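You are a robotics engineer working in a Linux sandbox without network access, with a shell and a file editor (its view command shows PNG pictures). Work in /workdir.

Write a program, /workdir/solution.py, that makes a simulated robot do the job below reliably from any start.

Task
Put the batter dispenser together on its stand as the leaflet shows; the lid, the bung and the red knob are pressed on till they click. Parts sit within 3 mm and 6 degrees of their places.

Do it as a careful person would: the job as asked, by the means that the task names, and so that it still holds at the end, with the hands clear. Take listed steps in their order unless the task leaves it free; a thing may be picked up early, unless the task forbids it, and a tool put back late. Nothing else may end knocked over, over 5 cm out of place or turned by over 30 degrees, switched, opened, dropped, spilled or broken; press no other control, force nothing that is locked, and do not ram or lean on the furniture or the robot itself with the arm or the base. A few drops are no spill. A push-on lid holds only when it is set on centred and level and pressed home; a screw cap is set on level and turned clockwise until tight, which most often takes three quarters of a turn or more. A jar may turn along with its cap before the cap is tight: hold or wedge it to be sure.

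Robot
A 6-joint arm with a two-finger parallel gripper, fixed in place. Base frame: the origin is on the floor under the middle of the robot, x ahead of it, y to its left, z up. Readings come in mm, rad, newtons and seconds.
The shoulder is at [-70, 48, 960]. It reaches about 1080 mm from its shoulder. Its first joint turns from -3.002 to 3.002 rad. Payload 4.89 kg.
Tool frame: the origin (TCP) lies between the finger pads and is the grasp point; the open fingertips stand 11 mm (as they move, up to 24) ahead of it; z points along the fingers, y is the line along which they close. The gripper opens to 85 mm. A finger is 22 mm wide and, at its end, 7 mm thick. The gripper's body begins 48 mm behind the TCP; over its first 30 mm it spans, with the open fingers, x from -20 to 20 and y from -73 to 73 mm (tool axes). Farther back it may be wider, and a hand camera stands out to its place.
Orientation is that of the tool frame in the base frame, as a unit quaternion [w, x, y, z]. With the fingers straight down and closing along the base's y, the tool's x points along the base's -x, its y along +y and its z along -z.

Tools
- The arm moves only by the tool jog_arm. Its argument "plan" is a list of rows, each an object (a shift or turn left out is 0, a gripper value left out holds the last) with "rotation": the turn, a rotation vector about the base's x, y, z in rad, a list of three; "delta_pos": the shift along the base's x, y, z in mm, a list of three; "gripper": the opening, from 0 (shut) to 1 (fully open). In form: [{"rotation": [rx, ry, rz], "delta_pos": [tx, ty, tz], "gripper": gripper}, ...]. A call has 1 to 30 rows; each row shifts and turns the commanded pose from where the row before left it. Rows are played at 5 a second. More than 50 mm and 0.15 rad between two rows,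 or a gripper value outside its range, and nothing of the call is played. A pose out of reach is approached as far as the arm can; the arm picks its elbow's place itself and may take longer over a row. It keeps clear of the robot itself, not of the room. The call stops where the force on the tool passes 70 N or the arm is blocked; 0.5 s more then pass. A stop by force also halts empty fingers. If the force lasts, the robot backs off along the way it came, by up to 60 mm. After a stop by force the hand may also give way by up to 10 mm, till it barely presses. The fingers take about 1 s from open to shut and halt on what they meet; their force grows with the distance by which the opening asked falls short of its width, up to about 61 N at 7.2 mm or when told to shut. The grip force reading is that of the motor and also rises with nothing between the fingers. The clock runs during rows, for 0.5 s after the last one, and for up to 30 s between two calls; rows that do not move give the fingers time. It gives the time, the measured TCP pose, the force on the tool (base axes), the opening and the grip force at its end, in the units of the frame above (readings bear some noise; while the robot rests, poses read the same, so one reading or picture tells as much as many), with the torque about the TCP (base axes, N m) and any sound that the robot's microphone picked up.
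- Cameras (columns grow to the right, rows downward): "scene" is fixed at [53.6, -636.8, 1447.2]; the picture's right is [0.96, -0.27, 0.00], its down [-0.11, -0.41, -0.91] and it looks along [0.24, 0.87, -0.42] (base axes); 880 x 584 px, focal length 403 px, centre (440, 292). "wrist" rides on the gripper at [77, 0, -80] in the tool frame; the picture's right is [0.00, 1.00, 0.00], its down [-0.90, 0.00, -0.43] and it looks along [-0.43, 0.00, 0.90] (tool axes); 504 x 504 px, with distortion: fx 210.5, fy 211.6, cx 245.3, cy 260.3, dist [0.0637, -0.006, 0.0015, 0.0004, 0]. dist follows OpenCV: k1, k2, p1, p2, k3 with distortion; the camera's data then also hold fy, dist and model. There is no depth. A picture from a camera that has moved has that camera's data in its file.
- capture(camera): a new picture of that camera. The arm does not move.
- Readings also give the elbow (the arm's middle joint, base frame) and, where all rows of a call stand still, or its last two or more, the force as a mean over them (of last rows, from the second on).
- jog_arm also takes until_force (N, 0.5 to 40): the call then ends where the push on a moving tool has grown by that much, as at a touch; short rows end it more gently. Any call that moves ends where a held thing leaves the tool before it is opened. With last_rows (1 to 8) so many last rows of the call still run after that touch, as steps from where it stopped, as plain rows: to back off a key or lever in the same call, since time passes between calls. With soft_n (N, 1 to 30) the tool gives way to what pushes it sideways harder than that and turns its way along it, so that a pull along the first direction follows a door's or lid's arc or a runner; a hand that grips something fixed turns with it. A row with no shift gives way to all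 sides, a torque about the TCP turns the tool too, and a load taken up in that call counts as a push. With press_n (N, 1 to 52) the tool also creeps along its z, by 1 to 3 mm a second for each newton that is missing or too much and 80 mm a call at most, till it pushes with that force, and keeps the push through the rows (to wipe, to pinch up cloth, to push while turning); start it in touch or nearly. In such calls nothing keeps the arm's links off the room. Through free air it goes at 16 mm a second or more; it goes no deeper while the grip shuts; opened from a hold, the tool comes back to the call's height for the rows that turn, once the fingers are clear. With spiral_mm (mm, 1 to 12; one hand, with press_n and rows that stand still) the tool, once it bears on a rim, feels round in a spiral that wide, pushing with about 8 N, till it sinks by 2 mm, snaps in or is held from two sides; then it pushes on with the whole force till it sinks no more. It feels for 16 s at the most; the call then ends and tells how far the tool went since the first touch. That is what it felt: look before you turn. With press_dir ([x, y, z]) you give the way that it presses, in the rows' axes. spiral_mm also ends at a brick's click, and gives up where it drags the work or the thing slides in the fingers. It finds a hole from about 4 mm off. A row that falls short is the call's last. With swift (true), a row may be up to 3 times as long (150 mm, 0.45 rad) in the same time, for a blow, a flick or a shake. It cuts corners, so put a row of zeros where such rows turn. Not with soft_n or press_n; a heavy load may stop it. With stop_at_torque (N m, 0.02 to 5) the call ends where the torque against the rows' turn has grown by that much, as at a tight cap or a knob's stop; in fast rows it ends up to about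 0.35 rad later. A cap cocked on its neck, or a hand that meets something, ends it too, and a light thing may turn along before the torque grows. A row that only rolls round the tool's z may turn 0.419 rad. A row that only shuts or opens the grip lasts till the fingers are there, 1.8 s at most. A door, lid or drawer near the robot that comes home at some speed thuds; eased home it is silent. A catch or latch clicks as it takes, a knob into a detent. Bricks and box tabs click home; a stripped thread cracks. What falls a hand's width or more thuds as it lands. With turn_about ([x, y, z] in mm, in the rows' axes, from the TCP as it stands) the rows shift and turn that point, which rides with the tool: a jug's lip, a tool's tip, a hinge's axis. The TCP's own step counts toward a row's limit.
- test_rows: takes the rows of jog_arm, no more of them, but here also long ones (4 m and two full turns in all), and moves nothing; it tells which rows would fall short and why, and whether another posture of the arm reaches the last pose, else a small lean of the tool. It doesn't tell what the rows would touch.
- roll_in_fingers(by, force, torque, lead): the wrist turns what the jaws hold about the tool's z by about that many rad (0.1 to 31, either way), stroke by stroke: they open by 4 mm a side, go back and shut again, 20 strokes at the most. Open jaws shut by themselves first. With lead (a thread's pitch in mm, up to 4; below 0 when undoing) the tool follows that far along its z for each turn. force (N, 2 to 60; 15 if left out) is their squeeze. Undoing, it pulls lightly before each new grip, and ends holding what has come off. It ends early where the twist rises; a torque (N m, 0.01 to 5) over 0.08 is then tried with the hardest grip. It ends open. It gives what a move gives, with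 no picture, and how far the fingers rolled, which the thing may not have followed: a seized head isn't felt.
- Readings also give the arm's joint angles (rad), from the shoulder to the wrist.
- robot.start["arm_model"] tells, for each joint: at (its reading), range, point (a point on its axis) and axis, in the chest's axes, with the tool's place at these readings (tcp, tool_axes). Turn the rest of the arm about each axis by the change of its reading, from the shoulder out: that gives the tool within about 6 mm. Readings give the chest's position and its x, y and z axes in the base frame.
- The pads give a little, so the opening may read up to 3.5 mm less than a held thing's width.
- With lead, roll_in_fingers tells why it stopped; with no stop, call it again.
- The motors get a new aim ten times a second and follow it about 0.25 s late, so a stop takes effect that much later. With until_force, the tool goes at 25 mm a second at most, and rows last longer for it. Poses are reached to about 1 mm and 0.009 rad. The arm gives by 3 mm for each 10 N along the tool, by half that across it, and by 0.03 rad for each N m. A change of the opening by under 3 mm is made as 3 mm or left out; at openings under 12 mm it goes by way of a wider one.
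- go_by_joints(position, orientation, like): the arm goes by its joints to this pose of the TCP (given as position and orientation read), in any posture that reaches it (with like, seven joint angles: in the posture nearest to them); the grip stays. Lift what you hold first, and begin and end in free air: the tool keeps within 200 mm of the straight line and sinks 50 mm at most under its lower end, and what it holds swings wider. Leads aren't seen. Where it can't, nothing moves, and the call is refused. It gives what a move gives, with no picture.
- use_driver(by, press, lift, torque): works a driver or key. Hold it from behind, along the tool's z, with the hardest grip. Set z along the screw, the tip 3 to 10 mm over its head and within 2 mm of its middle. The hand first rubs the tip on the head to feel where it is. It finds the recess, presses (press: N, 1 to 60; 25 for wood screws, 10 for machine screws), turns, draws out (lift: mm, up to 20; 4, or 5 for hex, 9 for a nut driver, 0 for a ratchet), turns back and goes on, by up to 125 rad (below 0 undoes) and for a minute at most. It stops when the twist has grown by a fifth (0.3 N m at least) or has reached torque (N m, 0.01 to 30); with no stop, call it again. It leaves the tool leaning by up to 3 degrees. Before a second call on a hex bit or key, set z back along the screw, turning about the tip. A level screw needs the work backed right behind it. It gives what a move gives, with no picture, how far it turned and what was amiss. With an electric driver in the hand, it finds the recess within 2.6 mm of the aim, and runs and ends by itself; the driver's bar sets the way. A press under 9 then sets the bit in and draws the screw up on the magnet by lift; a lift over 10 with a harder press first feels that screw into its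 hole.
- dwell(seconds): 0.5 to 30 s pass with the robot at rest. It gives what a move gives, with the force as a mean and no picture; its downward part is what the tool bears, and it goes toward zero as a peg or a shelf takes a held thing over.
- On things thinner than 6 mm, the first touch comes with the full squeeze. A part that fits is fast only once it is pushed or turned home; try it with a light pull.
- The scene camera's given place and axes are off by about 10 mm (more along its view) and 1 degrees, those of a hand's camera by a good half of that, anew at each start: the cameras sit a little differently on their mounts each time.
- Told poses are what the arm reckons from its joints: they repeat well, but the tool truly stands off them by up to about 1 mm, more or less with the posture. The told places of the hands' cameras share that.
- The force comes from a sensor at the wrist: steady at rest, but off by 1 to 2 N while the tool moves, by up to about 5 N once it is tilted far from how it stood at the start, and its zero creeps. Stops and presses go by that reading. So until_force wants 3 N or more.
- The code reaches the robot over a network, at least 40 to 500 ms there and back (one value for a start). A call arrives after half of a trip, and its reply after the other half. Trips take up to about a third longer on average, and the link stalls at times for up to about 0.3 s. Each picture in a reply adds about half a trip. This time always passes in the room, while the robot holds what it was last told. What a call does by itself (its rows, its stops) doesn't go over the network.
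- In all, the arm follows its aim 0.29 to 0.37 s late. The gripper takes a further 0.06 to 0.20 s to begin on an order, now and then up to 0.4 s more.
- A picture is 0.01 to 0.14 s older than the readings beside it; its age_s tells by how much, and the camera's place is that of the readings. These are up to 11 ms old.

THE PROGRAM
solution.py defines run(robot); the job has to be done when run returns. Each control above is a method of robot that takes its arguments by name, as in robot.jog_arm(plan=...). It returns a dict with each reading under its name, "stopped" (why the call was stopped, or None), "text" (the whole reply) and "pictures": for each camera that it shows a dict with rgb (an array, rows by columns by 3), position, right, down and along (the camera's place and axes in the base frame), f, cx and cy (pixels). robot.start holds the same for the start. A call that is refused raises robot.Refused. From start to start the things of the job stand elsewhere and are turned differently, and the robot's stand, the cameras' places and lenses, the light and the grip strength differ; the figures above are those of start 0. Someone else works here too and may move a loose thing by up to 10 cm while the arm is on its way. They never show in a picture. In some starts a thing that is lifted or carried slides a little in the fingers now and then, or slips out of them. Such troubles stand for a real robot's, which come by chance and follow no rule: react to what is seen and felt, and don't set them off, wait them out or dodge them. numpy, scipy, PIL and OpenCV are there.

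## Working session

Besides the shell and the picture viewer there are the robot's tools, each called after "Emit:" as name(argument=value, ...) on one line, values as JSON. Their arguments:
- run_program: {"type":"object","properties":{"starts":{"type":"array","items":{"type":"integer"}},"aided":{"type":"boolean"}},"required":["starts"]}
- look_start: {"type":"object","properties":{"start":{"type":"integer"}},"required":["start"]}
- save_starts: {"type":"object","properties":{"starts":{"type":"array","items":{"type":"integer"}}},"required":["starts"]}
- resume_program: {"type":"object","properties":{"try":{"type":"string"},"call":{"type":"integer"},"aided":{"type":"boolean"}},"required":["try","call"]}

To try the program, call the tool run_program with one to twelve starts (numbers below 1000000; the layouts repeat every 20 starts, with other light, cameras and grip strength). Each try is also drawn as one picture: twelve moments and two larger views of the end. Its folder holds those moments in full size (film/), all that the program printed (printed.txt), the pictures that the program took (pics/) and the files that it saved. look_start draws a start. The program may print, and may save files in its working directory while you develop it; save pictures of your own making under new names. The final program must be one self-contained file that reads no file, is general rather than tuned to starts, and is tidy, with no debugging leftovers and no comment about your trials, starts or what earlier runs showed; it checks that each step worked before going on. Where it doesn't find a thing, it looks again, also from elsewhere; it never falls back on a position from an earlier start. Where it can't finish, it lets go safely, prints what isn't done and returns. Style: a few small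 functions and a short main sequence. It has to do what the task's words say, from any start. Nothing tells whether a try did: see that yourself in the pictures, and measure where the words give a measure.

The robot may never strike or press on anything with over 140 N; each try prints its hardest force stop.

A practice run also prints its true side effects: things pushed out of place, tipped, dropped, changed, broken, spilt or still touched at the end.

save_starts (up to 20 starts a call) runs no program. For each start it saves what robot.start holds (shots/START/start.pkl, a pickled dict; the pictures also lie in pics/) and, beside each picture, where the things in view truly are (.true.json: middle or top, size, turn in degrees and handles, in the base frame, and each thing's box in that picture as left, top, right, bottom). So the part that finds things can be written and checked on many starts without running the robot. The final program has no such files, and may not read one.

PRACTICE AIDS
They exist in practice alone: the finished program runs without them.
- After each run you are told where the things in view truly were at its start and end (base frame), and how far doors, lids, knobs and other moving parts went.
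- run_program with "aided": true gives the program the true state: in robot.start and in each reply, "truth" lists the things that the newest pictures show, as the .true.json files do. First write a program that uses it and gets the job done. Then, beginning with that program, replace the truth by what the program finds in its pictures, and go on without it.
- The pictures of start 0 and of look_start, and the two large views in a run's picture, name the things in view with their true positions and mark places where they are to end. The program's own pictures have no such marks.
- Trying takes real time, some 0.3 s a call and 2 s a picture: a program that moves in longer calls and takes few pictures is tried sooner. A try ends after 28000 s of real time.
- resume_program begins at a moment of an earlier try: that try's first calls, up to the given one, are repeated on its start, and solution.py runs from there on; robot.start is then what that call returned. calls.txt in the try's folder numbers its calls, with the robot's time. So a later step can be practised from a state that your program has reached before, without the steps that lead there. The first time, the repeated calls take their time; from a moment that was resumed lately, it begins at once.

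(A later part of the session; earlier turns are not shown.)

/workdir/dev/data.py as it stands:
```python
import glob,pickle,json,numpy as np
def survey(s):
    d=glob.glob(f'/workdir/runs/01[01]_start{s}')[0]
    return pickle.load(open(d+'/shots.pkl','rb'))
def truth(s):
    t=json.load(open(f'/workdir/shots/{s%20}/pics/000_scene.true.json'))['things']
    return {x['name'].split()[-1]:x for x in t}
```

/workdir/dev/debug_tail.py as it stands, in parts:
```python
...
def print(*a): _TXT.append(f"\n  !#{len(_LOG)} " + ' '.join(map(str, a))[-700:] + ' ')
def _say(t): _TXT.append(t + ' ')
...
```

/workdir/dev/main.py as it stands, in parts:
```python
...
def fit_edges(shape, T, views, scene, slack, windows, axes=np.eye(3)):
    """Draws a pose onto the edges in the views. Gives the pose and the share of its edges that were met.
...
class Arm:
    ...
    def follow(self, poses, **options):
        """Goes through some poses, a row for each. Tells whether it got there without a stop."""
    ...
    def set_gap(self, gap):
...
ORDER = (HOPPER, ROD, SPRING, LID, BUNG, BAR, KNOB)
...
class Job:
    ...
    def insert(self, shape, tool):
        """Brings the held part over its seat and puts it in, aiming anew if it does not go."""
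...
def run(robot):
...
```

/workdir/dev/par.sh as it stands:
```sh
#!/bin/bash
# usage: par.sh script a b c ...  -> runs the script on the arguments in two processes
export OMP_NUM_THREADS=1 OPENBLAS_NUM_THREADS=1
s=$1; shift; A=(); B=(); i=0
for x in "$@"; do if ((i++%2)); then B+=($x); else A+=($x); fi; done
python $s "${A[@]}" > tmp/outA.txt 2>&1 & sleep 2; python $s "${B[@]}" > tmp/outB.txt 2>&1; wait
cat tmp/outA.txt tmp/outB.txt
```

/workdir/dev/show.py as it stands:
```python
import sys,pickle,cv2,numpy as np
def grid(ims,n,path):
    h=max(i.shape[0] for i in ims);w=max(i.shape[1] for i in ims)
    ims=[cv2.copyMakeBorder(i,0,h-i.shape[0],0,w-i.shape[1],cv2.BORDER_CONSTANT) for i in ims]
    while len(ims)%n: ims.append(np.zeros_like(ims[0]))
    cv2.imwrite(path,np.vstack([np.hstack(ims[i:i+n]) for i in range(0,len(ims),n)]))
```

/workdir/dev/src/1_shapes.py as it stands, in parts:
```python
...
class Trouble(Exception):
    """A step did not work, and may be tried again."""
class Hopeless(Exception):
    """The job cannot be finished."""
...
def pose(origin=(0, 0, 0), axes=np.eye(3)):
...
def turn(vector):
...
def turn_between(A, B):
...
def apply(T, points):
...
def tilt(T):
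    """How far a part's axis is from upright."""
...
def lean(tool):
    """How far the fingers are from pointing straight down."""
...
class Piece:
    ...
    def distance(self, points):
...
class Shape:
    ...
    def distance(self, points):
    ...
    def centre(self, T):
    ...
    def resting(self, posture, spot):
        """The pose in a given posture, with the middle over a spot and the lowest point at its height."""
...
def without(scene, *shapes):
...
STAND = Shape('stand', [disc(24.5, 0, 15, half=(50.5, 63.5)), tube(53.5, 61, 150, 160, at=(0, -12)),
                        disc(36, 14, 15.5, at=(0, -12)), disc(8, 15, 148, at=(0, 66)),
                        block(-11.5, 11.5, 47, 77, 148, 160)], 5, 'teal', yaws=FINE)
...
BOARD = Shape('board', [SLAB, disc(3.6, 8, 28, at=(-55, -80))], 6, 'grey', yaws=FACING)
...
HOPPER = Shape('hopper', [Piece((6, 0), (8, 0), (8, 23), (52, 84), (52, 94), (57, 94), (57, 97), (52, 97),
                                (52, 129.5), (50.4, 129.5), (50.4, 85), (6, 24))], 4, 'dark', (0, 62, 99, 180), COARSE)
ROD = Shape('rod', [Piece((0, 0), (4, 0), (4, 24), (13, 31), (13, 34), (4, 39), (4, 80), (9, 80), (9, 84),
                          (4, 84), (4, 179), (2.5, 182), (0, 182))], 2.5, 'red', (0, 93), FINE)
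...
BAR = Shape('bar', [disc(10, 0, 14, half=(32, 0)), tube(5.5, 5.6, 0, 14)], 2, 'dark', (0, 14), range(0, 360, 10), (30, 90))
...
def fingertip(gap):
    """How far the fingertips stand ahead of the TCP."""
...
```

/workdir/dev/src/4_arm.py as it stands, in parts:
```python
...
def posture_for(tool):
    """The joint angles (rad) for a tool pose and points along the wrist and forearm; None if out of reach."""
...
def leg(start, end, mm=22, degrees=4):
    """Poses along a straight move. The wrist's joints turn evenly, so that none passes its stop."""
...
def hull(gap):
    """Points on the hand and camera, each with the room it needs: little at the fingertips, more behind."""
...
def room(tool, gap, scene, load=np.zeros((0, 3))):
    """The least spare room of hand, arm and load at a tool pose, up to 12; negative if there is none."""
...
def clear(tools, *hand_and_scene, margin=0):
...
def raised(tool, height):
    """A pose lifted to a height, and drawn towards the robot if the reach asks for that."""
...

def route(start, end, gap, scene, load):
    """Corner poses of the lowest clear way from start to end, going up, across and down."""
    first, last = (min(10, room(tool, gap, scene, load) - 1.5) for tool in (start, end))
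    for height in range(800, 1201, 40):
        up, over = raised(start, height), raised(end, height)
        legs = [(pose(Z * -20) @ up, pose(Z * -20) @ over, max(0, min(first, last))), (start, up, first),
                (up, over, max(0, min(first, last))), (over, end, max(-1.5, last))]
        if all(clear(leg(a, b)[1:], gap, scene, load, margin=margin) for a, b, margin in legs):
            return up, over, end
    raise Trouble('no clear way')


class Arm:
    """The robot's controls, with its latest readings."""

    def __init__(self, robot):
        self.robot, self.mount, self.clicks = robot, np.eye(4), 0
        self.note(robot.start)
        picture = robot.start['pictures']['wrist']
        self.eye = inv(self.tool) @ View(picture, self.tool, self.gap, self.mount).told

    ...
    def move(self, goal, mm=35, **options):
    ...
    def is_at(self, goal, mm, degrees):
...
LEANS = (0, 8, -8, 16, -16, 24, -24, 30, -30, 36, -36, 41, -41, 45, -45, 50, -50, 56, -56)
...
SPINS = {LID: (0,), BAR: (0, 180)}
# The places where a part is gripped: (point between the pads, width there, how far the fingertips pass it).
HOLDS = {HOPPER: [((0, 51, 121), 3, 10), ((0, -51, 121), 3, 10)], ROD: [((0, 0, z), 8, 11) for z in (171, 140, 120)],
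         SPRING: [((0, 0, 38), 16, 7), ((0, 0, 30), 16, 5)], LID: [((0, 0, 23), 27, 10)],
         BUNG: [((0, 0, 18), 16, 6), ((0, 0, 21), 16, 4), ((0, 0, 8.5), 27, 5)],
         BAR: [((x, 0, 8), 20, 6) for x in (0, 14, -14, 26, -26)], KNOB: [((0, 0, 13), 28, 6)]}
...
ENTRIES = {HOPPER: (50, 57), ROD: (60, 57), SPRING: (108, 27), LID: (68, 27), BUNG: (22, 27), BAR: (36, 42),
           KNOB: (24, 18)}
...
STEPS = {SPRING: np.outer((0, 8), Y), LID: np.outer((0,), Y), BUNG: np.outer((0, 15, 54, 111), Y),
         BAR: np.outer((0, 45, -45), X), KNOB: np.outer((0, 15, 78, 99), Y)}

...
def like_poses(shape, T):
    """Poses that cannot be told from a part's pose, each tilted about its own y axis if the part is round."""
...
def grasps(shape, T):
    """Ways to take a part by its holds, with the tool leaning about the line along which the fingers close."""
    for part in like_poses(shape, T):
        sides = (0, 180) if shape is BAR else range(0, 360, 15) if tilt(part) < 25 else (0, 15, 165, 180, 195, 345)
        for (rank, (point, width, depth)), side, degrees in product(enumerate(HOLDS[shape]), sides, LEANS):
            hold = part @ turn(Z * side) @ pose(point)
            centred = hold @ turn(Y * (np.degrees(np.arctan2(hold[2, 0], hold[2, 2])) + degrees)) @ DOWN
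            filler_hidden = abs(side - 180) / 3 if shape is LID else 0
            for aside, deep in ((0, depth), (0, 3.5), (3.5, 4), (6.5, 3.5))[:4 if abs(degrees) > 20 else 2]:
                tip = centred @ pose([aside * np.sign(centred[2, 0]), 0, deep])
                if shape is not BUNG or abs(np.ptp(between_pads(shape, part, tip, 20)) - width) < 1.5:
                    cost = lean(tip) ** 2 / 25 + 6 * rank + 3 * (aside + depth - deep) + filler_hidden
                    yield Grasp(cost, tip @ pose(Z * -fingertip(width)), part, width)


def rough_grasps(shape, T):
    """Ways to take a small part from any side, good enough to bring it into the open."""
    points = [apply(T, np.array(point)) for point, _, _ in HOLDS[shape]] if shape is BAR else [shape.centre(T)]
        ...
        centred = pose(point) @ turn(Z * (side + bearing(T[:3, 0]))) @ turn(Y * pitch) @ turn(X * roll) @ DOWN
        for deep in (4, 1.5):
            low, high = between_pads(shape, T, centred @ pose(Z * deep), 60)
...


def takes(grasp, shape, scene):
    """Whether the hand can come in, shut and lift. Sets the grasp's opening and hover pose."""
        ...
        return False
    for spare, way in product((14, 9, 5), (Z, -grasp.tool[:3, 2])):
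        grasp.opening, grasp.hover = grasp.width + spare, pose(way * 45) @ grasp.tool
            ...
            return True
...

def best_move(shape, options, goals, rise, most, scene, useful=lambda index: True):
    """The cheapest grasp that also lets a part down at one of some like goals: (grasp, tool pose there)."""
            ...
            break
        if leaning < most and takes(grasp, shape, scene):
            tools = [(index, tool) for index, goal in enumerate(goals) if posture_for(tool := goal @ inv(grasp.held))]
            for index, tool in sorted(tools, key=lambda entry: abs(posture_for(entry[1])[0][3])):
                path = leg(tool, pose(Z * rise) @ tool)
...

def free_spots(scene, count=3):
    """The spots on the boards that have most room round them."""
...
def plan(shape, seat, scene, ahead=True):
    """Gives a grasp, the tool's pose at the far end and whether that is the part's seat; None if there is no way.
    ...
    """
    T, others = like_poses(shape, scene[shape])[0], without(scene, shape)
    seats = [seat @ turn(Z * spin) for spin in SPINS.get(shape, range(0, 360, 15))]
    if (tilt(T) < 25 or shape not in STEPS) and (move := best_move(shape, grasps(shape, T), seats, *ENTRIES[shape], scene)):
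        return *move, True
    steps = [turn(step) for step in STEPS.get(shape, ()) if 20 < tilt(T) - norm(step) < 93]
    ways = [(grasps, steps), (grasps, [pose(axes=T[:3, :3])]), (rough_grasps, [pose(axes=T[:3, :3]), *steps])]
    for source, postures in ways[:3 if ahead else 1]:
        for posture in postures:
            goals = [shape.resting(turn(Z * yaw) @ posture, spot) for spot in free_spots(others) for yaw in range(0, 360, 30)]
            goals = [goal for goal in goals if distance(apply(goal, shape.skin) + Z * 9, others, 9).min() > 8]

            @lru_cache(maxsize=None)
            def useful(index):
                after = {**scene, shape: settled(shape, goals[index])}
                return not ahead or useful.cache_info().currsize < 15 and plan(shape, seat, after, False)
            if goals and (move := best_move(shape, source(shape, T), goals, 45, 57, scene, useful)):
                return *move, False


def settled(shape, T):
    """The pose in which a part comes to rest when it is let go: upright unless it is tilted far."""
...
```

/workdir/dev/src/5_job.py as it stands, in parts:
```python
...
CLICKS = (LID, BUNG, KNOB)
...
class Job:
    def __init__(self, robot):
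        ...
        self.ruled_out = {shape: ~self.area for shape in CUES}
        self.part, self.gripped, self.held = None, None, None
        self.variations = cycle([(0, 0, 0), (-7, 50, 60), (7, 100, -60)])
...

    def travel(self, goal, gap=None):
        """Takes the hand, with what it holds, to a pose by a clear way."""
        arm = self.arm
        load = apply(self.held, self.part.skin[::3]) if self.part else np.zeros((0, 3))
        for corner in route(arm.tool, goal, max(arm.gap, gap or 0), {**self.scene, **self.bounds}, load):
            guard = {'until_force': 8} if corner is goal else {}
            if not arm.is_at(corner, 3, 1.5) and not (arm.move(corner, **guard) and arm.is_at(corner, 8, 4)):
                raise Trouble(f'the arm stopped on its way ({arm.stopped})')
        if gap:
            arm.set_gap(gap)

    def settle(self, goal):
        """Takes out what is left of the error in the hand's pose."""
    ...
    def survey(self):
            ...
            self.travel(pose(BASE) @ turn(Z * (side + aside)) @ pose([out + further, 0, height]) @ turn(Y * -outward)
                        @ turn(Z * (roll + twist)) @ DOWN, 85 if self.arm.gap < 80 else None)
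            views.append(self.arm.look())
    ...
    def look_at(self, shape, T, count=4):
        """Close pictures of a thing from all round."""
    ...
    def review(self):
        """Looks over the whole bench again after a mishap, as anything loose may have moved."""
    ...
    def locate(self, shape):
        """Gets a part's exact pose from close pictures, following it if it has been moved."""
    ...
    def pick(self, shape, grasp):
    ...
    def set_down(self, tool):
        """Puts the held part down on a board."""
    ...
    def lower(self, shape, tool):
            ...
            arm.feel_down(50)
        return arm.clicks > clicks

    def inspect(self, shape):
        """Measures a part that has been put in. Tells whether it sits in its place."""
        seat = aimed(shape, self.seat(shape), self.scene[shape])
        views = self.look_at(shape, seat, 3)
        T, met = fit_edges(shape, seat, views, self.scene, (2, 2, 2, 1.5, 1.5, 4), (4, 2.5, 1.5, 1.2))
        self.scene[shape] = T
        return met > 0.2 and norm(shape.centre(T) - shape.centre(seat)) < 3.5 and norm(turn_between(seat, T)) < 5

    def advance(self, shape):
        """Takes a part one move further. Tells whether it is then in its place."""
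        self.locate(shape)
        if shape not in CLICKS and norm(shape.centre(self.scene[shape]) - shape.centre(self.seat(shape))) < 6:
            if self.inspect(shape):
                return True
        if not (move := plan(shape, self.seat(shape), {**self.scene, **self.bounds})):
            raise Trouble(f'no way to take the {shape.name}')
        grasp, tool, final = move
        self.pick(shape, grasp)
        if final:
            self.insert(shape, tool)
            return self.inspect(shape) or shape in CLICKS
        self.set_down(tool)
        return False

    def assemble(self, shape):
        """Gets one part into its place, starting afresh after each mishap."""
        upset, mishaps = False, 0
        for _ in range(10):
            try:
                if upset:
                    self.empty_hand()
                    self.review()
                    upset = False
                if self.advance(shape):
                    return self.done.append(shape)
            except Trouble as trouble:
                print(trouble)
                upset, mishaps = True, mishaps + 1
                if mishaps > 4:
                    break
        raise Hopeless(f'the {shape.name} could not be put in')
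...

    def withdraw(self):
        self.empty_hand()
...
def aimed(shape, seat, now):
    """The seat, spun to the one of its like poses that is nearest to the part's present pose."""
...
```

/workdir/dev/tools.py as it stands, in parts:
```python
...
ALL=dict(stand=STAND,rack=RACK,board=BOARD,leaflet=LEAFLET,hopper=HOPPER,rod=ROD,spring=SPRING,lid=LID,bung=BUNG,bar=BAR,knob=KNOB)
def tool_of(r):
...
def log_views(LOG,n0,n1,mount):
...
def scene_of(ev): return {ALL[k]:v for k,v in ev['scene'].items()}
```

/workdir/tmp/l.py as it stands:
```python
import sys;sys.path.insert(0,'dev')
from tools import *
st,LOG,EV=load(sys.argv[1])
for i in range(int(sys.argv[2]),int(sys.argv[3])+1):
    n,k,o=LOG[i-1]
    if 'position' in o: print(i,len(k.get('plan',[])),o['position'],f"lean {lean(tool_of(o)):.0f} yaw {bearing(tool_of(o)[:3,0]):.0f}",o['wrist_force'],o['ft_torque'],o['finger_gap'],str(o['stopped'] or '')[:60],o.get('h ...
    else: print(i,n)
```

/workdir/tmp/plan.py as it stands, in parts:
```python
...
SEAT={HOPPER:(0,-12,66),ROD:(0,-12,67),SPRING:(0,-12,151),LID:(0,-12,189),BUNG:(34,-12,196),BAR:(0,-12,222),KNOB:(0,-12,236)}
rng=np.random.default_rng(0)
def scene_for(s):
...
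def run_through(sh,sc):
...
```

```bash
cd /workdir && cat tmp/outA.txt tmp/outB.txt
```

```text
hopper
   8
   /16 moves
   [1, 1, 1, 1, 1, 1, 1, 1]
   tmax 6
   3: st[87. 72.] rk[121. -23.] t63 d733 NONE(2s)
   4: st[76. 26.] rk[276.  60.] t63 d724 NONE(2s)
   5: st[-30.  -6.] rk[182.  47.] t63 d665 NONE(5s)
   6: st[50. 75.] rk[170. -22.] t63 d686 NONE(2s)
   12: st[44. 24.] rk[244.  92.] t63 d871 NONE(1s)
   13: st[ -2. -61.] rk[207. -32.] t63 d742 NONE(6s)
   15: st[-189. -100.] rk[ 26. -33.] t63 d744 NONE(4s)
   17: st[ 0. -4.] rk[219.  14.] t63 d661 NONE(4s)
spring
   14
   /16 moves
   [2, 2, 2, 2, 2, 2, 2, 2, 2, 2, 2, 2, 2, 2]
   tmax 9
   6: st[-171.    5.] rk[380.  78.] t90 d707 NONE(7s)
   10: st[-6. 49.] rk[202.  50.] t90 d762 NONE(9s)
rod
   11
   /16 moves
   [2, 2, 1, 2, 1, 1, 2, 2, 2, 1, 2]
   tmax 9
   2: st[ 86. -80.] rk[311. -86.] t93 d633 NONE(9s)
   8: st[-129.    6.] rk[100.  57.] t93 d716 NONE(7s)
   9: st[ 47. -51.] rk[243. -27.] t93 d711 NONE(6s)
   15: st[ -16. -140.] rk[ 180. -123.] t93 d733 NONE(4s)
   16: st[ 46. -87.] rk[256.   2.] t93 d719 NONE(4s)
bung
   15
   /16 moves
   [4, 4, 2, 3, 3, 4, 3, 2, 4, 3, 2, 4, 4, 2, 4]
   tmax 24
   5: st[ 6. -0.] rk[218.  46.] t180 d704 NONE(24s)
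knob 16 /16 moves [3, 3, 3, 3, 3, 3, 2, 2, 3, 3, 2, 3, 3, 3, 2, 2] tmax 2
```

```bash
cd /workdir && kill -- -$(cat /tmp/bash_jobs.1000/025532d5433a/pid); python - <<'E'
p='dev/src/4_arm.py';s=open(p).read()
s=s.replace("""        sides = (0, 180) if shape is BAR else range(0, 360, 15) if tilt(part) < 25 else (0, 15, 165, 180, 195, 345)
""","""        sides = range(0, 360, 15) if tilt(part) < 25 or shape is HOPPER else (0, 15, 165, 180, 195, 345)
""").replace("enumerate(HOLDS[shape]), sides, LEANS)","enumerate(HOLDS[shape]), (0, 180) if shape is BAR else sides, LEANS)")
s=s.replace("for z in (171, 140, 120)]","for z in (171, 140, 120, 100, 60)]")
s=s.replace("HOPPER: [((0, 51, 121), 3, 10), ((0, -51, 121), 3, 10)], ROD:","HOPPER: [((0, 51, 121), 3, 10), ((0, -51, 121), 3, 10), ((0, 0, 10), 16, 8)],\n         ROD:")
a=s.index('    for spare, way in product((14, 9, 5)');b=s.index('def best_move')
s=s[:a]+'''    for spare, way in product((14, 9, 5), (45 * Z, -45 * grasp.tool[:3, 2], -110 * grasp.tool[:3, 2])):
        grasp.opening, grasp.hover = grasp.width + spare, pose(way) @ grasp.tool
        path = leg(grasp.tool, grasp.hover, 8) + leg(grasp.hover, raised(grasp.hover, 1000))[1:]
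        if clear(path, grasp.opening, scene) and clear(path[1:], grasp.width, others, load):
            grasp.cost += 3 * (14 - spare)
            return True
    return False


'''+s[b:]
s=s.replace("""        if leaning < most and takes(grasp, shape, scene):
            tools = [(index, tool) for index, goal in enumerate(goals) if posture_for(tool := goal @ inv(grasp.held))]
""","""        if leaning < most and room(goals[0] @ inv(grasp.held), grasp.width, bench, arm=False) >= 0 and takes(grasp, shape, scene):
            tools = [(index, tool) for index, goal in enumerate(goals) if posture_for(tool := goal @ inv(grasp.held))]
""") if 0 else s
open(p,'w').write(s)
E
cat > tmp/q.py <<'E'
import sys;sys.path.insert(0,'tmp')
from plan import *
import cProfile,pstats
sc=scene_for(2);sh=BAR
for o in ORDER[:ORDER.index(sh)]: sc[o]=sc[STAND]@pose(SEAT[o])
p=sh.centre(sc.pop(sh));p[2]=743;sc[sh]=sh.resting(turn(Z*30)@turn(X*90),p)
cProfile.run('print(run_through(sh,sc))','tmp/prof');pstats.Stats('tmp/prof').sort_stats('cumtime').print_stats(14)
E
timeout 500 python tmp/q.py | cut -c1-150 | grep -v '^$'
```

```text
(no output)
```

```bash
cd /workdir && python - <<'E'
p='dev/src/4_arm.py';s=open(p).read()
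a=s.index('def takes(');b=s.index('def free_spots')
s=s[:a]+'''def approach(grasp, shape, scene):
    """Finds an opening and a hover pose from which the hand can come in, shut and lift; else bars the grasp."""
    others, load = without(scene, shape), apply(grasp.held, shape.skin[::3])
    ways = (45 * Z, -45 * grasp.tool[:3, 2], -110 * grasp.tool[:3, 2])
    for spare, way in product((14, 9, 5), ways) if room(grasp.tool, grasp.width, others) >= 0 else ():
        opening, hover = grasp.width + spare, pose(way) @ grasp.tool
        if room(grasp.tool, opening, scene) >= 0:
            path = leg(grasp.tool, hover, 8)[1:] + leg(hover, raised(hover, 1000))[1:]
            if clear(path, opening, scene) and clear(path, grasp.width, others, load):
                grasp.opening, grasp.hover, grasp.cost = opening, hover, grasp.cost + 3 * (14 - spare)
                return
    grasp.cost = np.inf


def best_move(shape, options, goals, rise, most, scene):
    """The cheapest grasp that also lets a part down at one of some like goals: (grasp, tool pose there)."""
    best, others = (np.inf, None), without(scene, shape)
    options = [(grasp, goals[0] @ inv(grasp.held)) for grasp in options]
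    options = [(grasp, lean(tool) ** 2 / 25) for grasp, tool in options
               if lean(tool) < most and apply(tool, hull(round(grasp.width + 14))[0])[:, 2].min() > scene[BOARD][2, 3] + 8.7]
    for grasp, extra in sorted(options, key=lambda entry: entry[0].cost + entry[1]):
        if grasp.cost + extra < best[0] and not grasp.opening:
            approach(grasp, shape, scene)
        if grasp.cost + extra < best[0]:
            tools = [tool for goal in goals if posture_for(tool := goal @ inv(grasp.held))]
            for tool in sorted(tools, key=lambda tool: abs(posture_for(tool)[0][3])):
                if room(tool, grasp.width, others) >= 0 and clear(leg(tool, pose(Z * rise) @ tool), grasp.width + 14, others):
                    best = grasp.cost + extra, (grasp, tool)
                    break
    return best[1]


'''+s[b:]
a=s.index('    T, others = like_poses(shape, scene[shape])[0]');b=s.index('def settled')
s=s[:a]+'''    T, others = like_poses(shape, scene[shape])[0], without(scene, shape)
    proper, seats = list(grasps(shape, T)), [seat @ turn(Z * spin) for spin in SPINS.get(shape, range(0, 360, 15))]
    if (tilt(T) < 25 or shape not in STEPS) and (move := best_move(shape, proper, seats, *ENTRIES[shape], scene)):
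        return *move, True
    steps, same = [turn(step) for step in STEPS.get(shape, ()) if 20 < tilt(T) - norm(step) < 93], pose(axes=T[:3, :3])
    rough = list(rough_grasps(shape, T)) if shape is BAR and tilt(T) > 50 else []
    for options, posture in [(proper + rough, step) for step in steps] + ahead * [(proper, same), (None, same)]:
        options = list(rough_grasps(shape, T)) if options is None else options
        goals = [shape.resting(turn(Z * yaw) @ posture, spot) for spot in free_spots(others) for yaw in range(0, 360, 30)]
        goals = [goal for goal in goals if distance(apply(goal, shape.skin) + Z * 9, others, 9).min() > 8]
        while goals and (move := best_move(shape, options, goals, 45, 57, scene)):
            after = move[1] @ move[0].held
            if not ahead or plan(shape, seat, {**scene, shape: settled(shape, after)}, False):
                return *move, False
            goals = [goal for goal in goals if norm(turn_between(goal, after)) > 1]


'''+s[b:]
open(p,'w').write(s)
E
timeout 200 python tmp/q.py | cut -c1-150 | grep -v '^$' | head -14
```

```text
 [90>45 L22/23 w18+14 c167 6s]
Sat Jan  2 05:50:25 2027    tmp/prof
         8346505 function calls (8346163 primitive calls) in 5.885 seconds
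   Ordered by: cumulative time
   List reduced from 185 to 14 due to restriction <14>
   ncalls  tottime  percall  cumtime  percall filename:lineno(function)
        1    0.000    0.000    5.885    5.885 {built-in method builtins.exec}
        1    0.000    0.000    5.885    5.885 <string>:1(<module>)
        1    0.002    0.002    5.885    5.885 /workdir/tmp/plan.py:18(run_through)
      3/2    0.003    0.001    5.883    2.941 /workdir/dev/main.py:770(plan)
        4    0.047    0.012    4.717    1.179 /workdir/dev/main.py:739(best_move)
       20    0.002    0.000    3.659    0.183 /workdir/dev/main.py:551(hull)
       20    0.001    0.000    3.657    0.183 /workdir/dev/main.py:223(hand)
       20    0.029    0.001    3.541    0.177 /workdir/dev/main.py:124(__init__)
```

```bash
cd /workdir && python - <<'E'
p='dev/src/4_arm.py';s=open(p).read()
s=s.replace("rough = list(rough_grasps(shape, T)) if shape is BAR and tilt(T) > 50 else []\n    for options, posture in [(proper + rough, step) for step in steps]","if shape is BAR and tilt(T) > 50:\n        proper = [grasp for grasp in rough_grasps(shape, T) if grasp.width < 16.5]\n    for options, posture in [(proper, step) for step in steps]")
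s=s.replace("for deep in (4, 1.5):","for deep in (4, 1.5, -4)[:3 if shape is BAR else 2]:").replace("np.outer((0, 45, -45), X)","np.outer((0, 48, -48), X)")
open(p,'w').write(s)
E
time timeout 560 dev/par.sh tmp/drop.py hopper rod spring bung bar knob lid | tr '\n' ' ' | sed 's/   */ /g; s/\(hopper\|rod\|spring\|bung\|bar\|knob\|lid\) /\n&/g'
```

```text
hopper 9 /16 moves [1, 1, 1, 1, 1, 1, 1, 1, 1] tmax 49 3: st[87. 72.] rk[121. -23.] t63 d733 NONE(8s) 4: st[76. 26.] rk[276. 60.] t63 d724 NONE(16s) 6: st[50. 75.] rk[170. -22.] t63 d686 NONE(8s) 12: st[44. 24.] rk[244. 92.] t63 d871 NONE(4s) 14: st[-14. 90.] rk[211. 112.] t63 d678 NONE(28s) 15: st[-189. -100.] rk[ 26. -33.] t63 d744 NONE(12s) 16: st[ 19. -49.] rk[227. 38.] t63 d693 NONE(49s) 
spring 14 /16 moves [2, 2, 2, 2, 2, 2, 2, 2, 2, 2, 2, 2, 2, 2] tmax 3 6: st[-171. 5.] rk[380. 78.] t90 d707 NONE(3s) 10: st[-6. 49.] rk[202. 50.] t90 d762 NONE(2s) 
bar 16 /16 moves [2, 2, 3, 2, 2, 1, 3, 1, 3, 1, 2, 2, 3, 1, 3, 1] tmax 16 
lid 16 /16 moves [1, 2, 1, 1, 1, 1, 2, 1, 1, 1, 1, 1, 2, 1, 1, 2] tmax 2 
rod 14 /16 moves [2, 2, 2, 1, 2, 1, 1, 2, 2, 2, 1, 2, 2, 2] tmax 19 8: st[-129. 6.] rk[100. 57.] t93 d716 NONE(6s) 9: st[ 47. -51.] rk[243. -27.] t93 d711 NONE(3s) 
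bung 15 /16 moves [4, 4, 2, 3, 3, 4, 3, 2, 4, 3, 2, 4, 4, 2, 4] tmax 14 5: st[ 6. -0.] rk[218. 46.] t180 d704 NONE(14s) 
knob 16 /16 moves [3, 3, 3, 3, 3, 4, 2, 2, 3, 3, 2, 3, 3, 3, 2, 2] tmax 4 
real	5m8.510s
user	7m38.981s
sys	0m1.670s
```

```bash
cd /workdir && cat > dev/drops.py <<'E'

# ---- practice: let parts fall on purpose
_init = Job.__init__
def _i(self, robot):
    _init(self, robot); rng = np.random.default_rng(int(robot.start['pictures']['wrist']['rgb'].sum()))
    pending = {s for s in ORDER if rng.random() < _DROP.get(s.name, 0)}; follow = self.arm.follow; arm = self.arm
    def f(poses, **o):
        far = norm((poses[-1] - arm.tool)[:3, 3])
        if self.part in pending and far > 40 and rng.random() < (0.4 if not o else 0.8):
            pending.discard(self.part); k = min(int(rng.integers(1, len(poses) + 1)), 26); ps = poses[:k + 2]
            rows = [{'delta_pos': (b - a)[:3, 3].tolist(), 'rotation': np.radians(turn_between(a, b)).tolist()} for a, b in zip([arm.tool, *ps], ps)]
            rows[max(0, len(rows) - 3)]['gripper'] = min(1, (arm.gap + 20) / 85)
            robot.jog_arm(plan=rows + [{'delta_pos': [0, 0, 0]}] * 2); arm.set_gap(0); arm.stopped = 'INDUCED'
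            _say(f"<drop at {(inv(self.scene[STAND]) @ arm.tool)[:3, 3].round()}>")
            return False
        return follow(poses, **o)
    arm.follow = f
Job.__init__ = _i
E
cat > dev/build.sh <<'E'
#!/bin/bash
cd /workdir; cat dev/src/*.py > dev/main.py
if [ "$1" = clean ]; then cp dev/main.py solution.py; else cat dev/main.py dev/debug_tail.py > solution.py; fi
if [ "$1" = drop ]; then echo "_DROP = dict($2)" >> solution.py; cat dev/drops.py >> solution.py; fi
python -c "import solution" && wc -l solution.py
E
dev/build.sh drop "hopper=0,rod=0,spring=1,lid=1,bung=1,bar=1,knob=1"
```

```text
1235 solution.py
```

Emit:
run_program(starts=[48,49,50], aided=true)

```text
start 48: the program ran to its end; ended at 419 s after 174 calls; force stops 0; side effects: none; picture: runs/020_start48/film.png
truly, at the start (base frame, mm): dispenser stand middle [475.0, 577.0, 815.0], turned -52.0 degrees; batter hopper middle [322.0, 753.0, 814.0], turned -45.0 degrees; valve rod middle [272.0, 626.0, 834.0], turned -45.0 degrees; valve spring middle [579.0, 345.0, 764.0], turned -92.0 degrees; lifting bar middle [347.0, 618.0, 746.0], turned -135.0 degrees; hopper lid middle [725.0, 384.0, 759.0], turned -167.0 degrees; filler bung middle [611.0, 274.0, 755.0], turned 143.0 degrees; red rod knob middle [549.0, 299.0, 756.0], turned -172.0 degrees; grey prep board middle [624.0, 407.0, 749.0], turned -50.0 degrees
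truly, at the end (base frame, mm): dispenser stand middle [475.0, 577.0, 815.0], turned -52.0 degrees; batter hopper middle [466.0, 570.0, 866.0], turned 105.0 degrees; valve rod middle [466.0, 570.0, 893.0], turned -165.0 degrees; lifting bar middle [347.0, 618.0, 746.0], turned -135.0 degrees; hopper lid middle [725.0, 384.0, 759.0], turned -167.0 degrees; filler bung middle [611.0, 274.0, 755.0], turned 143.0 degrees; red rod knob middle [549.0, 299.0, 756.0], turned -172.0 degrees; grey prep board middle [624.0, 407.0, 749.0], turned -50.0 degrees; beater whisk middle [987.0, 335.0, 819.0], turned -45.0 degrees; whisk rack middle [1011.0, 311.0, 800.0], turned -45.0 degrees; beater whisk middle [1035.0, 287.0, 819.0], turned -45.0 degrees; wooden crank knob middle [955.0, 191.0, 753.0], turned -45.0 degrees
!#174 Not in place: spring, lid, bung, bar, knob

start 49: the program ran to its end; ended at 893 s after 376 calls; force stops 0; side effects: none; picture: runs/020_start49/film.png
truly, at the start (base frame, mm): dispenser stand middle [525.0, 527.0, 815.0], turned -46.0 degrees; batter hopper middle [392.0, 684.0, 814.0], turned -43.0 degrees; valve rod middle [347.0, 555.0, 834.0], turned -43.0 degrees; valve spring middle [705.0, 271.0, 764.0], turned 13.0 degrees; lifting bar middle [226.0, 612.0, 750.0], turned -1.0 degrees; hopper lid middle [657.0, 429.0, 759.0], turned -39.0 degrees; filler bung middle [645.0, 184.0, 755.0], turned 80.0 degrees; red rod knob middle [773.0, 230.0, 749.0], turned 177.0 degrees
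truly, at the end (base frame, mm): dispenser stand middle [525.0, 527.0, 815.0], turned -46.0 degrees; batter hopper middle [527.0, 518.0, 874.0], turned -101.0 degrees; valve rod middle [520.0, 519.0, 901.0], turned 36.0 degrees; valve spring middle [515.0, 520.0, 914.0], turned -26.0 degrees; lifting bar middle [226.0, 612.0, 750.0], turned -1.0 degrees; hopper lid middle [695.0, 358.0, 759.0], turned -46.0 degrees; filler bung middle [645.0, 184.0, 755.0], turned 80.0 degrees; red rod knob middle [773.0, 230.0, 749.0], turned 177.0 degrees; grey prep board middle [670.0, 326.0, 749.0], turned -38.0 degrees; leaflet middle [721.0, 715.0, 868.0], turned -52.0 degrees
!#376 Not in place: lid, bung, bar, knob

start 50: the program ran to its end; ended at 603 s after 232 calls; force stops 0; side effects: none; picture: runs/020_start50/film.png
truly, at the start (base frame, mm): dispenser stand middle [429.0, 625.0, 815.0], turned -41.0 degrees; batter hopper middle [151.0, 748.0, 808.0], turned 168.0 degrees; valve rod middle [261.0, 679.0, 834.0], turned -43.0 degrees; valve spring middle [625.0, 561.0, 764.0], turned -60.0 degrees; lifting bar middle [264.0, 897.0, 750.0], turned -139.0 degrees; hopper lid middle [669.0, 373.0, 758.0], turned 104.0 degrees; filler bung middle [515.0, 380.0, 755.0], turned 171.0 degrees; red rod knob middle [513.0, 578.0, 749.0], turned 92.0 degrees
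truly, at the end (base frame, mm): dispenser stand middle [429.0, 625.0, 815.0], turned -41.0 degrees; batter hopper middle [421.0, 616.0, 866.0], turned -5.0 degrees; valve rod middle [421.0, 617.0, 894.0], turned -175.0 degrees; lifting bar middle [264.0, 897.0, 750.0], turned -139.0 degrees; hopper lid middle [669.0, 373.0, 758.0], turned 104.0 degrees; filler bung middle [515.0, 380.0, 755.0], turned 171.0 degrees; red rod knob middle [513.0, 578.0, 749.0], turned 92.0 degrees; beater whisk middle [952.0, 371.0, 819.0], turned -45.0 degrees; grey prep board middle [573.0, 431.0, 749.0], turned -45.0 degrees; whisk rack middle [976.0, 346.0, 800.0], turned -45.0 degrees; beater whisk middle [1000.0, 322.0, 819.0], turned -45.0 degrees; wooden crank knob middle [919.0, 226.0, 753.0], turned -45.0 degrees
!#232 Not in place: spring, lid, bung, bar, knob
```

```bash
cd /workdir; for r in runs/020*; do echo "== $r"; cat $r/dbg.txt; done
```

```text
== runs/020_start48
spot(stand m24) 
hopper#21: loc(t0/0 e1.2 m66) P(0 L0 w3+14) h67 h66(slid 5.6 e1.4) low(-0.9) insp(ok t0/0 e1.0 m70 [ 0.  -0.3 -1. ]) 
rod#56: loc(t0/0 e2.0 m53) P(0 L0 w8+14) h74 h70 low(-0.5) insp(ok t0/0 e1.2 m62 [-0.3  0.2  0.5]) 
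spring#87: loc(t0/0 e0.7 m79) P(0 L0 w16+14) h59(slid 5.0 e4.3) h49 <drop at [  0. -11. 286.]> low(NO 77.7) 
  !#112 the spring slipped out review spot(spring m16) spot(spring m24) spot(spring m16) spot(spring m24) 
  !#174 the spring was not found 
  !#174 Not in place: spring, lid, bung, bar, knob t=418.8 cpu=67 
== runs/020_start49
spot(stand m23) 
hopper#21: loc(t0/0 e1.4 m58) P(0 L0 w3+14) h59(slid 1.8 e1.5) h55 low(-1.1) insp(ok t0/0 e0.8 m63 [-0.3 -0.3 -1. ]) 
rod#54: loc(t0/0 e0.4 m57) P(0 L0 w8+14) h66 h65 low(-0.1) insp(ok t0/0 e0.5 m54 [-0.2  0.1  0.6]) 
spring#86: loc(t0/0 e0.4 m75) P(0 L0 w16+14) h53 <thud> <drop at [309. -49. 344.]> 
  !#107 the arm stopped on its way (INDUCED) review loc(t0/0 e1.0 m76) P(0 L0 w16+14) h50(slid 1.8 e1.5) h47 low(-0.2) insp(ok t1/0 e0.6 m55 [ 0.5 -1.1  0.1]) 
lid#154: loc(t0/0 e1.4 m62) P(0 L0 w27+14) <drop at [163.  27.  89.]> 
  !#176 the lid slipped out review loc(t0/0 e1.2 m62) P(0 L0 w27+14) h54 h59 low(NO 58.1) h59 low(NO 58.4) h58 low(NO 58.3) 
  !#225 the lid does not go in D(0 L0) h58 review loc(t0/0 e1.4 m60) P(0 L0 w27+14) h58 h59 low(NO 58.5) h59 low(NO 58.2) h59 low(NO 58.4) 
  !#281 the lid does not go in D(0 L0) h58 review loc(t0/0 e1.3 m60) P(0 L0 w27+14) <#321 stopped in row 6: the held thing left the tool; th> 
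  !#321 the lid slipped out review loc(t0/0 e1.4 m61) P(0 L0 w27+14) h58 h58 low(NO 58.0) h58 low(NO 58.5) h58 low(NO 58.4) 
  !#367 the lid does not go in D(0 L1) h58 
  !#376 the lid could not be put in 
  !#376 Not in place: lid, bung, bar, knob t=893.2 cpu=114 
== runs/020_start50

hopper#21: loc(t0/0 e1.3 m60) P(0 L0 w3+14) h65 h57 low(-0.9) insp(ok t0/0 e0.9 m64 [ 0.1  0.4 -1. ]) 
rod#54: loc(t0/0 e1.4 m50) P(0 L0 w8+14) h70 h65(slid 0.7 e1.5) low(-0.9) insp(ok t1/1 e0.7 m51 [-0.9 -0.5  0.9]) 
spring#87: loc(t0/0 e0.2 m71) P(0 L8 w16+14) h55(slid 1.6 e1.7) <thud> <drop at [ 20.  -0. 345.]> 
  !#109 the arm stopped on its way (INDUCED) review spot(spring m29) spot(spring m15) spot(spring m25) spot(spring m30) spot(spring m17) spot(spring m17) spot(spring m11) 
  !#232 the spring was not found 
  !#232 Not in place: spring, lid, bung, bar, knob t=603.0 cpu=92 
```

```bash
cd /workdir && cat > tmp/track.py <<'E'
import sys;sys.path.insert(0,'dev')
from tools import *
st,LOG,EV=load(sys.argv[1]);last={}
for i,(n,k,o) in enumerate(LOG):
    for x in o.get('truth',[]):
        nm=x['name'].split()[-1]
        if nm in sys.argv[2:]:
            if nm not in last or norm(np.subtract(x['centre'],last[nm]['centre']))>2 or abs(x['tilt']-last[nm]['tilt'])>2:
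                print(i+1,nm,x['centre'],x['tilt'],x['yaw']);last[nm]=x
E
python tmp/track.py 020_start49 hopper | tail -3; python tmp/l.py 020_start49 150 166 | grep -v capture; python tmp/track.py 020_start50 spring | tail -3;python tmp/track.py 020_start48 spring | tail -3
```

```text
41 hopper [516.0, 520.0, 917.0] 0 -99.0
44 hopper [516.0, 519.0, 866.0] 0 -100.0
178 hopper [527.0, 518.0, 874.0] 13 -100.0
151 24 [508.8, 511.7, 988.0] lean 28 yaw -131 [-0.9, -1.4, -0.5] [0.22, -0.12, 0.04] 85.1  
153 25 [511.1, 528.6, 988.5] lean 27 yaw 129 [0.9, -0.7, -0.6] [0.04, 0.1, -0.01] 85.1  
155 3 [510.6, 528.5, 1039.4] lean 27 yaw 129 [0.8, -0.6, -0.2] [0.07, 0.1, -0.02] 85.1  
156 11 [650.7, 465.3, 1040.6] lean 27 yaw 81 [1.1, 0.7, 0.4] [-0.1, 0.15, -0.08] 85.1  
157 6 [667.0, 477.7, 880.6] lean 28 yaw 81 [0.9, 0.6, 0.3] [-0.07, 0.12, -0.07] 85.1  
159 3 [666.8, 477.8, 920.0] lean 28 yaw 81 [1.1, 0.3, 0.0] [-0.07, 0.15, -0.11] 85.1  
160 20 [645.8, 432.5, 919.8] lean 11 yaw 171 [0.3, -1.2, 0.2] [0.18, 0.07, 0.03] 85.1  
161 2 [645.8, 432.4, 889.3] lean 11 yaw 171 [0.4, -1.3, 0.3] [0.18, 0.08, 0.05] 85.1  
163 2 [645.4, 432.3, 920.1] lean 11 yaw 171 [-0.1, -0.7, -0.5] [0.11, 0.01, 0.02] 85.1  
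164 20 [649.5, 380.9, 919.8] lean 27 yaw -99 [-0.7, -0.6, 0.0] [0.08, -0.06, -0.02] 85.1  
165 3 [648.4, 380.8, 879.4] lean 27 yaw -99 [-0.8, -1.2, 0.1] [0.15, -0.08, 0.0] 85.1  
105 spring [625.0, 561.0, 810.0] 1 -61.0
107 spring [625.0, 562.0, 1047.0] 1 -61.0
108 spring [422.0, 605.0, 858.0] 75 80.0
106 spring [467.0, 571.0, 1045.0] 1 -175.0
107 spring [466.0, 570.0, 1015.0] 1 -175.0
110 spring [467.0, 570.0, 908.0] 0 -180.0
```

```bash
cd /workdir && python tmp/l.py 020_start49 167 178 | grep -v capture; cat > tmp/q.py <<'E'
import sys;sys.path.insert(0,'dev')
from tools import *
st,LOG,EV=load('020_start49')
for i in range(140,180):
    t=[(x['name'].split()[-1],x['centre'],x['tilt']) for x in LOG[i][2].get('truth',[]) if x['name'].split()[-1] in('hopper',)]
    if LOG[i][0]=='capture': print(i+1,t)
ev=[e for e in EV if e['name']=='locate' and e['shape']=='lid'][0];sc=scene_of(ev)
T=[(i+1,tool_of(o)) for i,(n,k,o) in enumerate(LOG[:178]) if 'position' in o and i>140]
for (i,a),(j,b) in zip(T,T[1:]):
    r=min((room(t,85 if LOG[j-1][2]['finger_gap']>50 else 40,{s:P}),s.name) for t in leg(a,b) for s,P in sc.items() if s in(HOPPER,ROD,STAND))
    if r[0]<12: print(i,j,r)
E
python tmp/q.py
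```

```text
167 19 [706.1, 420.0, 879.9] lean 28 yaw -9 [0.0, 0.8, 0.8] [-0.11, -0.06, 0.04] 85.1  
169 12 [657.5, 429.3, 824.2] lean 0 yaw -40 [0.3, -0.7, 0.9] [0.1, 0.05, 0.01] 85.1  
170 2 [657.6, 429.3, 824.3] lean 0 yaw -40 [0.2, -0.6, 0.9] [0.09, 0.03, 0.0] 41.2  
171 2 [657.5, 429.1, 825.2] lean 0 yaw -40 [-0.2, -0.3, 0.4] [0.05, -0.04, -0.01] 41.2  
173 13 [657.5, 429.5, 781.6] lean 1 yaw -39 [-0.3, -0.6, 0.7] [0.1, -0.02, 0.01] 40.9  
174 2 [657.5, 429.5, 781.8] lean 1 yaw -39 [-0.1, -0.8, 0.9] [0.11, -0.03, 0.0] 28.1  
175 7 [657.7, 429.2, 825.1] lean 0 yaw -39 [-0.4, -0.3, -0.1] [0.03, -0.03, -0.01] 48.8  
176 2 [657.7, 429.2, 825.0] lean 0 yaw -40 [0.1, -0.1, -0.3] [0.02, 0.05, -0.01] 0.0  
177 5 [657.4, 429.2, 960.2] lean 0 yaw -40 [-0.4, -0.3, 0.2] [0.04, -0.04, 0.0] 0.0  
178 28 [153.0, 753.3, 1059.8] lean 0 yaw -157 [0.0, -0.6, 0.3] [0.09, 0.01, 0.0] 0.0  
142 [('hopper', [516.0, 519.0, 866.0], 0)]
150 [('hopper', [516.0, 519.0, 866.0], 0)]
152 [('hopper', [516.0, 519.0, 866.0], 0)]
154 [('hopper', [516.0, 519.0, 866.0], 0)]
158 [('hopper', [516.0, 519.0, 866.0], 0)]
162 [('hopper', [516.0, 519.0, 866.0], 0)]
166 [('hopper', [516.0, 519.0, 866.0], 0)]
168 [('hopper', [516.0, 519.0, 866.0], 0)]
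172 [('hopper', [516.0, 519.0, 866.0], 0)]
180 [('hopper', [527.0, 518.0, 874.0], 13)]
144 145 (np.float64(-0.3490213544288947), 'rod')
145 146 (np.float64(-0.3490213544288947), 'rod')
146 147 (np.float64(-0.3490213544288947), 'rod')
160 161 (np.float64(11.857962677686677), 'hopper')
161 163 (np.float64(11.857962677686677), 'hopper')
177 178 (np.float64(2.6560436725616454), 'rod')
```

```bash
cd /workdir && python - <<'E'
p='dev/src/4_arm.py';s=open(p).read()
a=s.index('def route(');b=s.index('class Arm:')
s=s[:a]+'''def route(start, end, gaps, scene, load):
    """Corner poses of the lowest clear way from start to end: up and across at one opening, down at another."""
    before, after = ((gap, scene, np.vstack([load, np.linspace(-Y, Y, 20) * gap / 2 + Z * fingertip(gap)])) for gap in gaps)
    first, last = min(10, room(start, *before) - 1.5), min(10, room(end, *after) - 1.5)
    for height in range(800, 1201, 40):
        up, over = raised(start, height), raised(end, height)
        across = leg(up, over) + leg(pose(Z * -20) @ up, pose(Z * -20) @ over)[1:]
        if (clear(across, *before, margin=max(0, min(first, last))) and clear(leg(start, up), *before, margin=first)
                and clear(leg(over, end), *after, margin=max(-1.5, last))):
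            return up, over, end
    raise Trouble('no clear way')


'''+s[b:]
open(p,'w').write(s)
p='dev/src/5_job.py';s=open(p).read()
a=s.index('    def travel(');b=s.index('    def settle(')
s=s[:a]+'''    def travel(self, goal, gap=None):
        """Takes the hand, with what it holds, to a pose by a clear way. The last leg stops at a touch."""
        arm, gap = self.arm, gap or self.arm.gap
        load = apply(self.held, self.part.skin[::3]) if self.part else np.zeros((0, 3))
        for corner in route(arm.tool, goal, (arm.gap, gap), {**self.scene, **self.bounds}, load):
            if corner is goal and abs(gap - arm.gap) > 1 and not self.part:
                arm.set_gap(gap)
            guard = {'until_force': 8} if corner is goal else {}
            if not arm.is_at(corner, 3, 1.5) and not (arm.move(corner, **guard) and arm.is_at(corner, 8, 4)):
                raise Trouble(f'the arm stopped on its way ({arm.stopped})')

'''+s[b:]
s=s.replace("85 if self.arm.gap < 80 else None","85")
a=s.index('    def inspect(');b=s.index('    def withdraw(')
s=s[:a]+'''    def inspect(self, shape):
        """Measures a part that has been put in. Tells whether it sits in its place."""
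        seat = aimed(shape, self.seat(shape), self.scene[shape])
        views = self.look_at(shape, seat, 3)
        T, met = fit_edges(shape, seat, views, self.scene, (2, 2, 2, 1.5, 1.5, 4), (4, 2.5, 1.5, 1.2))
        self.scene[shape] = T
        return met > 0.3 and norm(shape.centre(T) - shape.centre(seat)) < 3.5 and norm(turn_between(seat, T)) < 5

    def seems_in(self, shape):
        if shape in CLICKS:
            return self.clicked is shape
        return shape in self.scene and norm(shape.centre(self.scene[shape]) - shape.centre(self.seat(shape))) < 8

    def carry(self, shape):
        """Takes a part to its seat, or one move nearer to that."""
        if not (move := plan(shape, self.seat(shape), {**self.scene, **self.bounds})):
            raise Trouble(f'no way to take the {shape.name}')
        grasp, tool, final = move
        self.pick(shape, grasp)
        if final:
            self.insert(shape, tool)
        else:
            self.set_down(tool)

    def assemble(self, shape):
        """Gets one part into its place, starting afresh after each mishap."""
        upset, mishaps = False, 0
        for _ in range(14):
            try:
                self.empty_hand()
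                if (inspected := self.seems_in(shape)) and (self.inspect(shape) or shape in CLICKS):
                    return self.done.append(shape)
                if upset:
                    self.review()
                upset = False
                self.locate(shape)
                if inspected or not self.seems_in(shape):
                    self.carry(shape)
            except Trouble as trouble:
                print(trouble)
                upset, mishaps = True, mishaps + 1
                if mishaps > 5:
                    break
        raise Hopeless(f'the {shape.name} could not be put in')

    def empty_hand(self):
        """Sets down what the hand still holds on a free spot. What fell over its seat is looked for there first."""
        if not (shape := self.part):
            return
        T, scene = self.arm.tool @ self.held, {**self.scene, **self.bounds}
        if self.arm.gap < 1:
            if norm((T - self.seat(shape))[:2, 3]) < 30:
                self.scene[shape] = self.seat(shape)
            self.part = None
            return
        tools = (shape.resting(turn(Z * yaw) @ pose(axes=T[:3, :3]), spot) @ inv(self.held)
                 for spot in free_spots(scene, 6) for yaw in range(0, 360, 30))
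        tool = next((tool for tool in tools if clear([tool, pose(Z * 45) @ tool], self.arm.gap + 14, scene)), None)
        if tool is None:
            raise Trouble(f'no free spot for the {shape.name}')
        self.set_down(tool)

'''+s[b:]
s=s.replace("        return arm.clicks > clicks\n","        if arm.clicks > clicks:\n            self.clicked = shape\n        return self.clicked is shape\n")
s=s.replace("self.part, self.gripped, self.held = None, None, None","self.part = self.gripped = self.held = self.clicked = None")
open(p,'w').write(s)
E
cat > tmp/q.py <<'E'
import sys;sys.path.insert(0,'dev')
from tools import *
for run in ('019_start46','019_start51','019_start53','020_start48','020_start50'):
    st,LOG,EV=load(run);out=run
    for e in EV:
        if e['name']=='inspect' and e['shape']!='knob':
            sh=ORDER[ORDER.index(ALL[e['shape']])+1];j=Job.__new__(Job);j.scene=scene_of(e);V=log_views(LOG,e['n0'],e['n1'],e['mount'])
            T,met=fit_edges(sh,j.seat(sh),V,j.scene,(2,2,2,1.5,1.5,4),(4,2.5,1.5,1.2));out+=f" {sh.name} {met:.2f}/{norm(sh.centre(T)-sh.centre(j.seat(sh))):.0f}"
    print(out)
E
python tmp/q.py
```

```text
019_start46 rod 0.04/1 spring 0.16/1 lid 0.18/1 bung 0.33/1 bar 0.13/2 knob 0.18/2
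019_start51 rod 0.07/2 spring 0.17/1 lid 0.16/1 bung 0.37/0
019_start53 rod 0.06/2 spring 0.15/1 lid 0.21/1 bung 0.34/0
020_start48 rod 0.06/2 spring 0.18/1
020_start50 rod 0.08/2 spring 0.19/1
```

```bash
cd /workdir && dev/build.sh drop "spring=0.3,lid=1,bung=1,bar=1,knob=1"
```

```text
1245 solution.py
```

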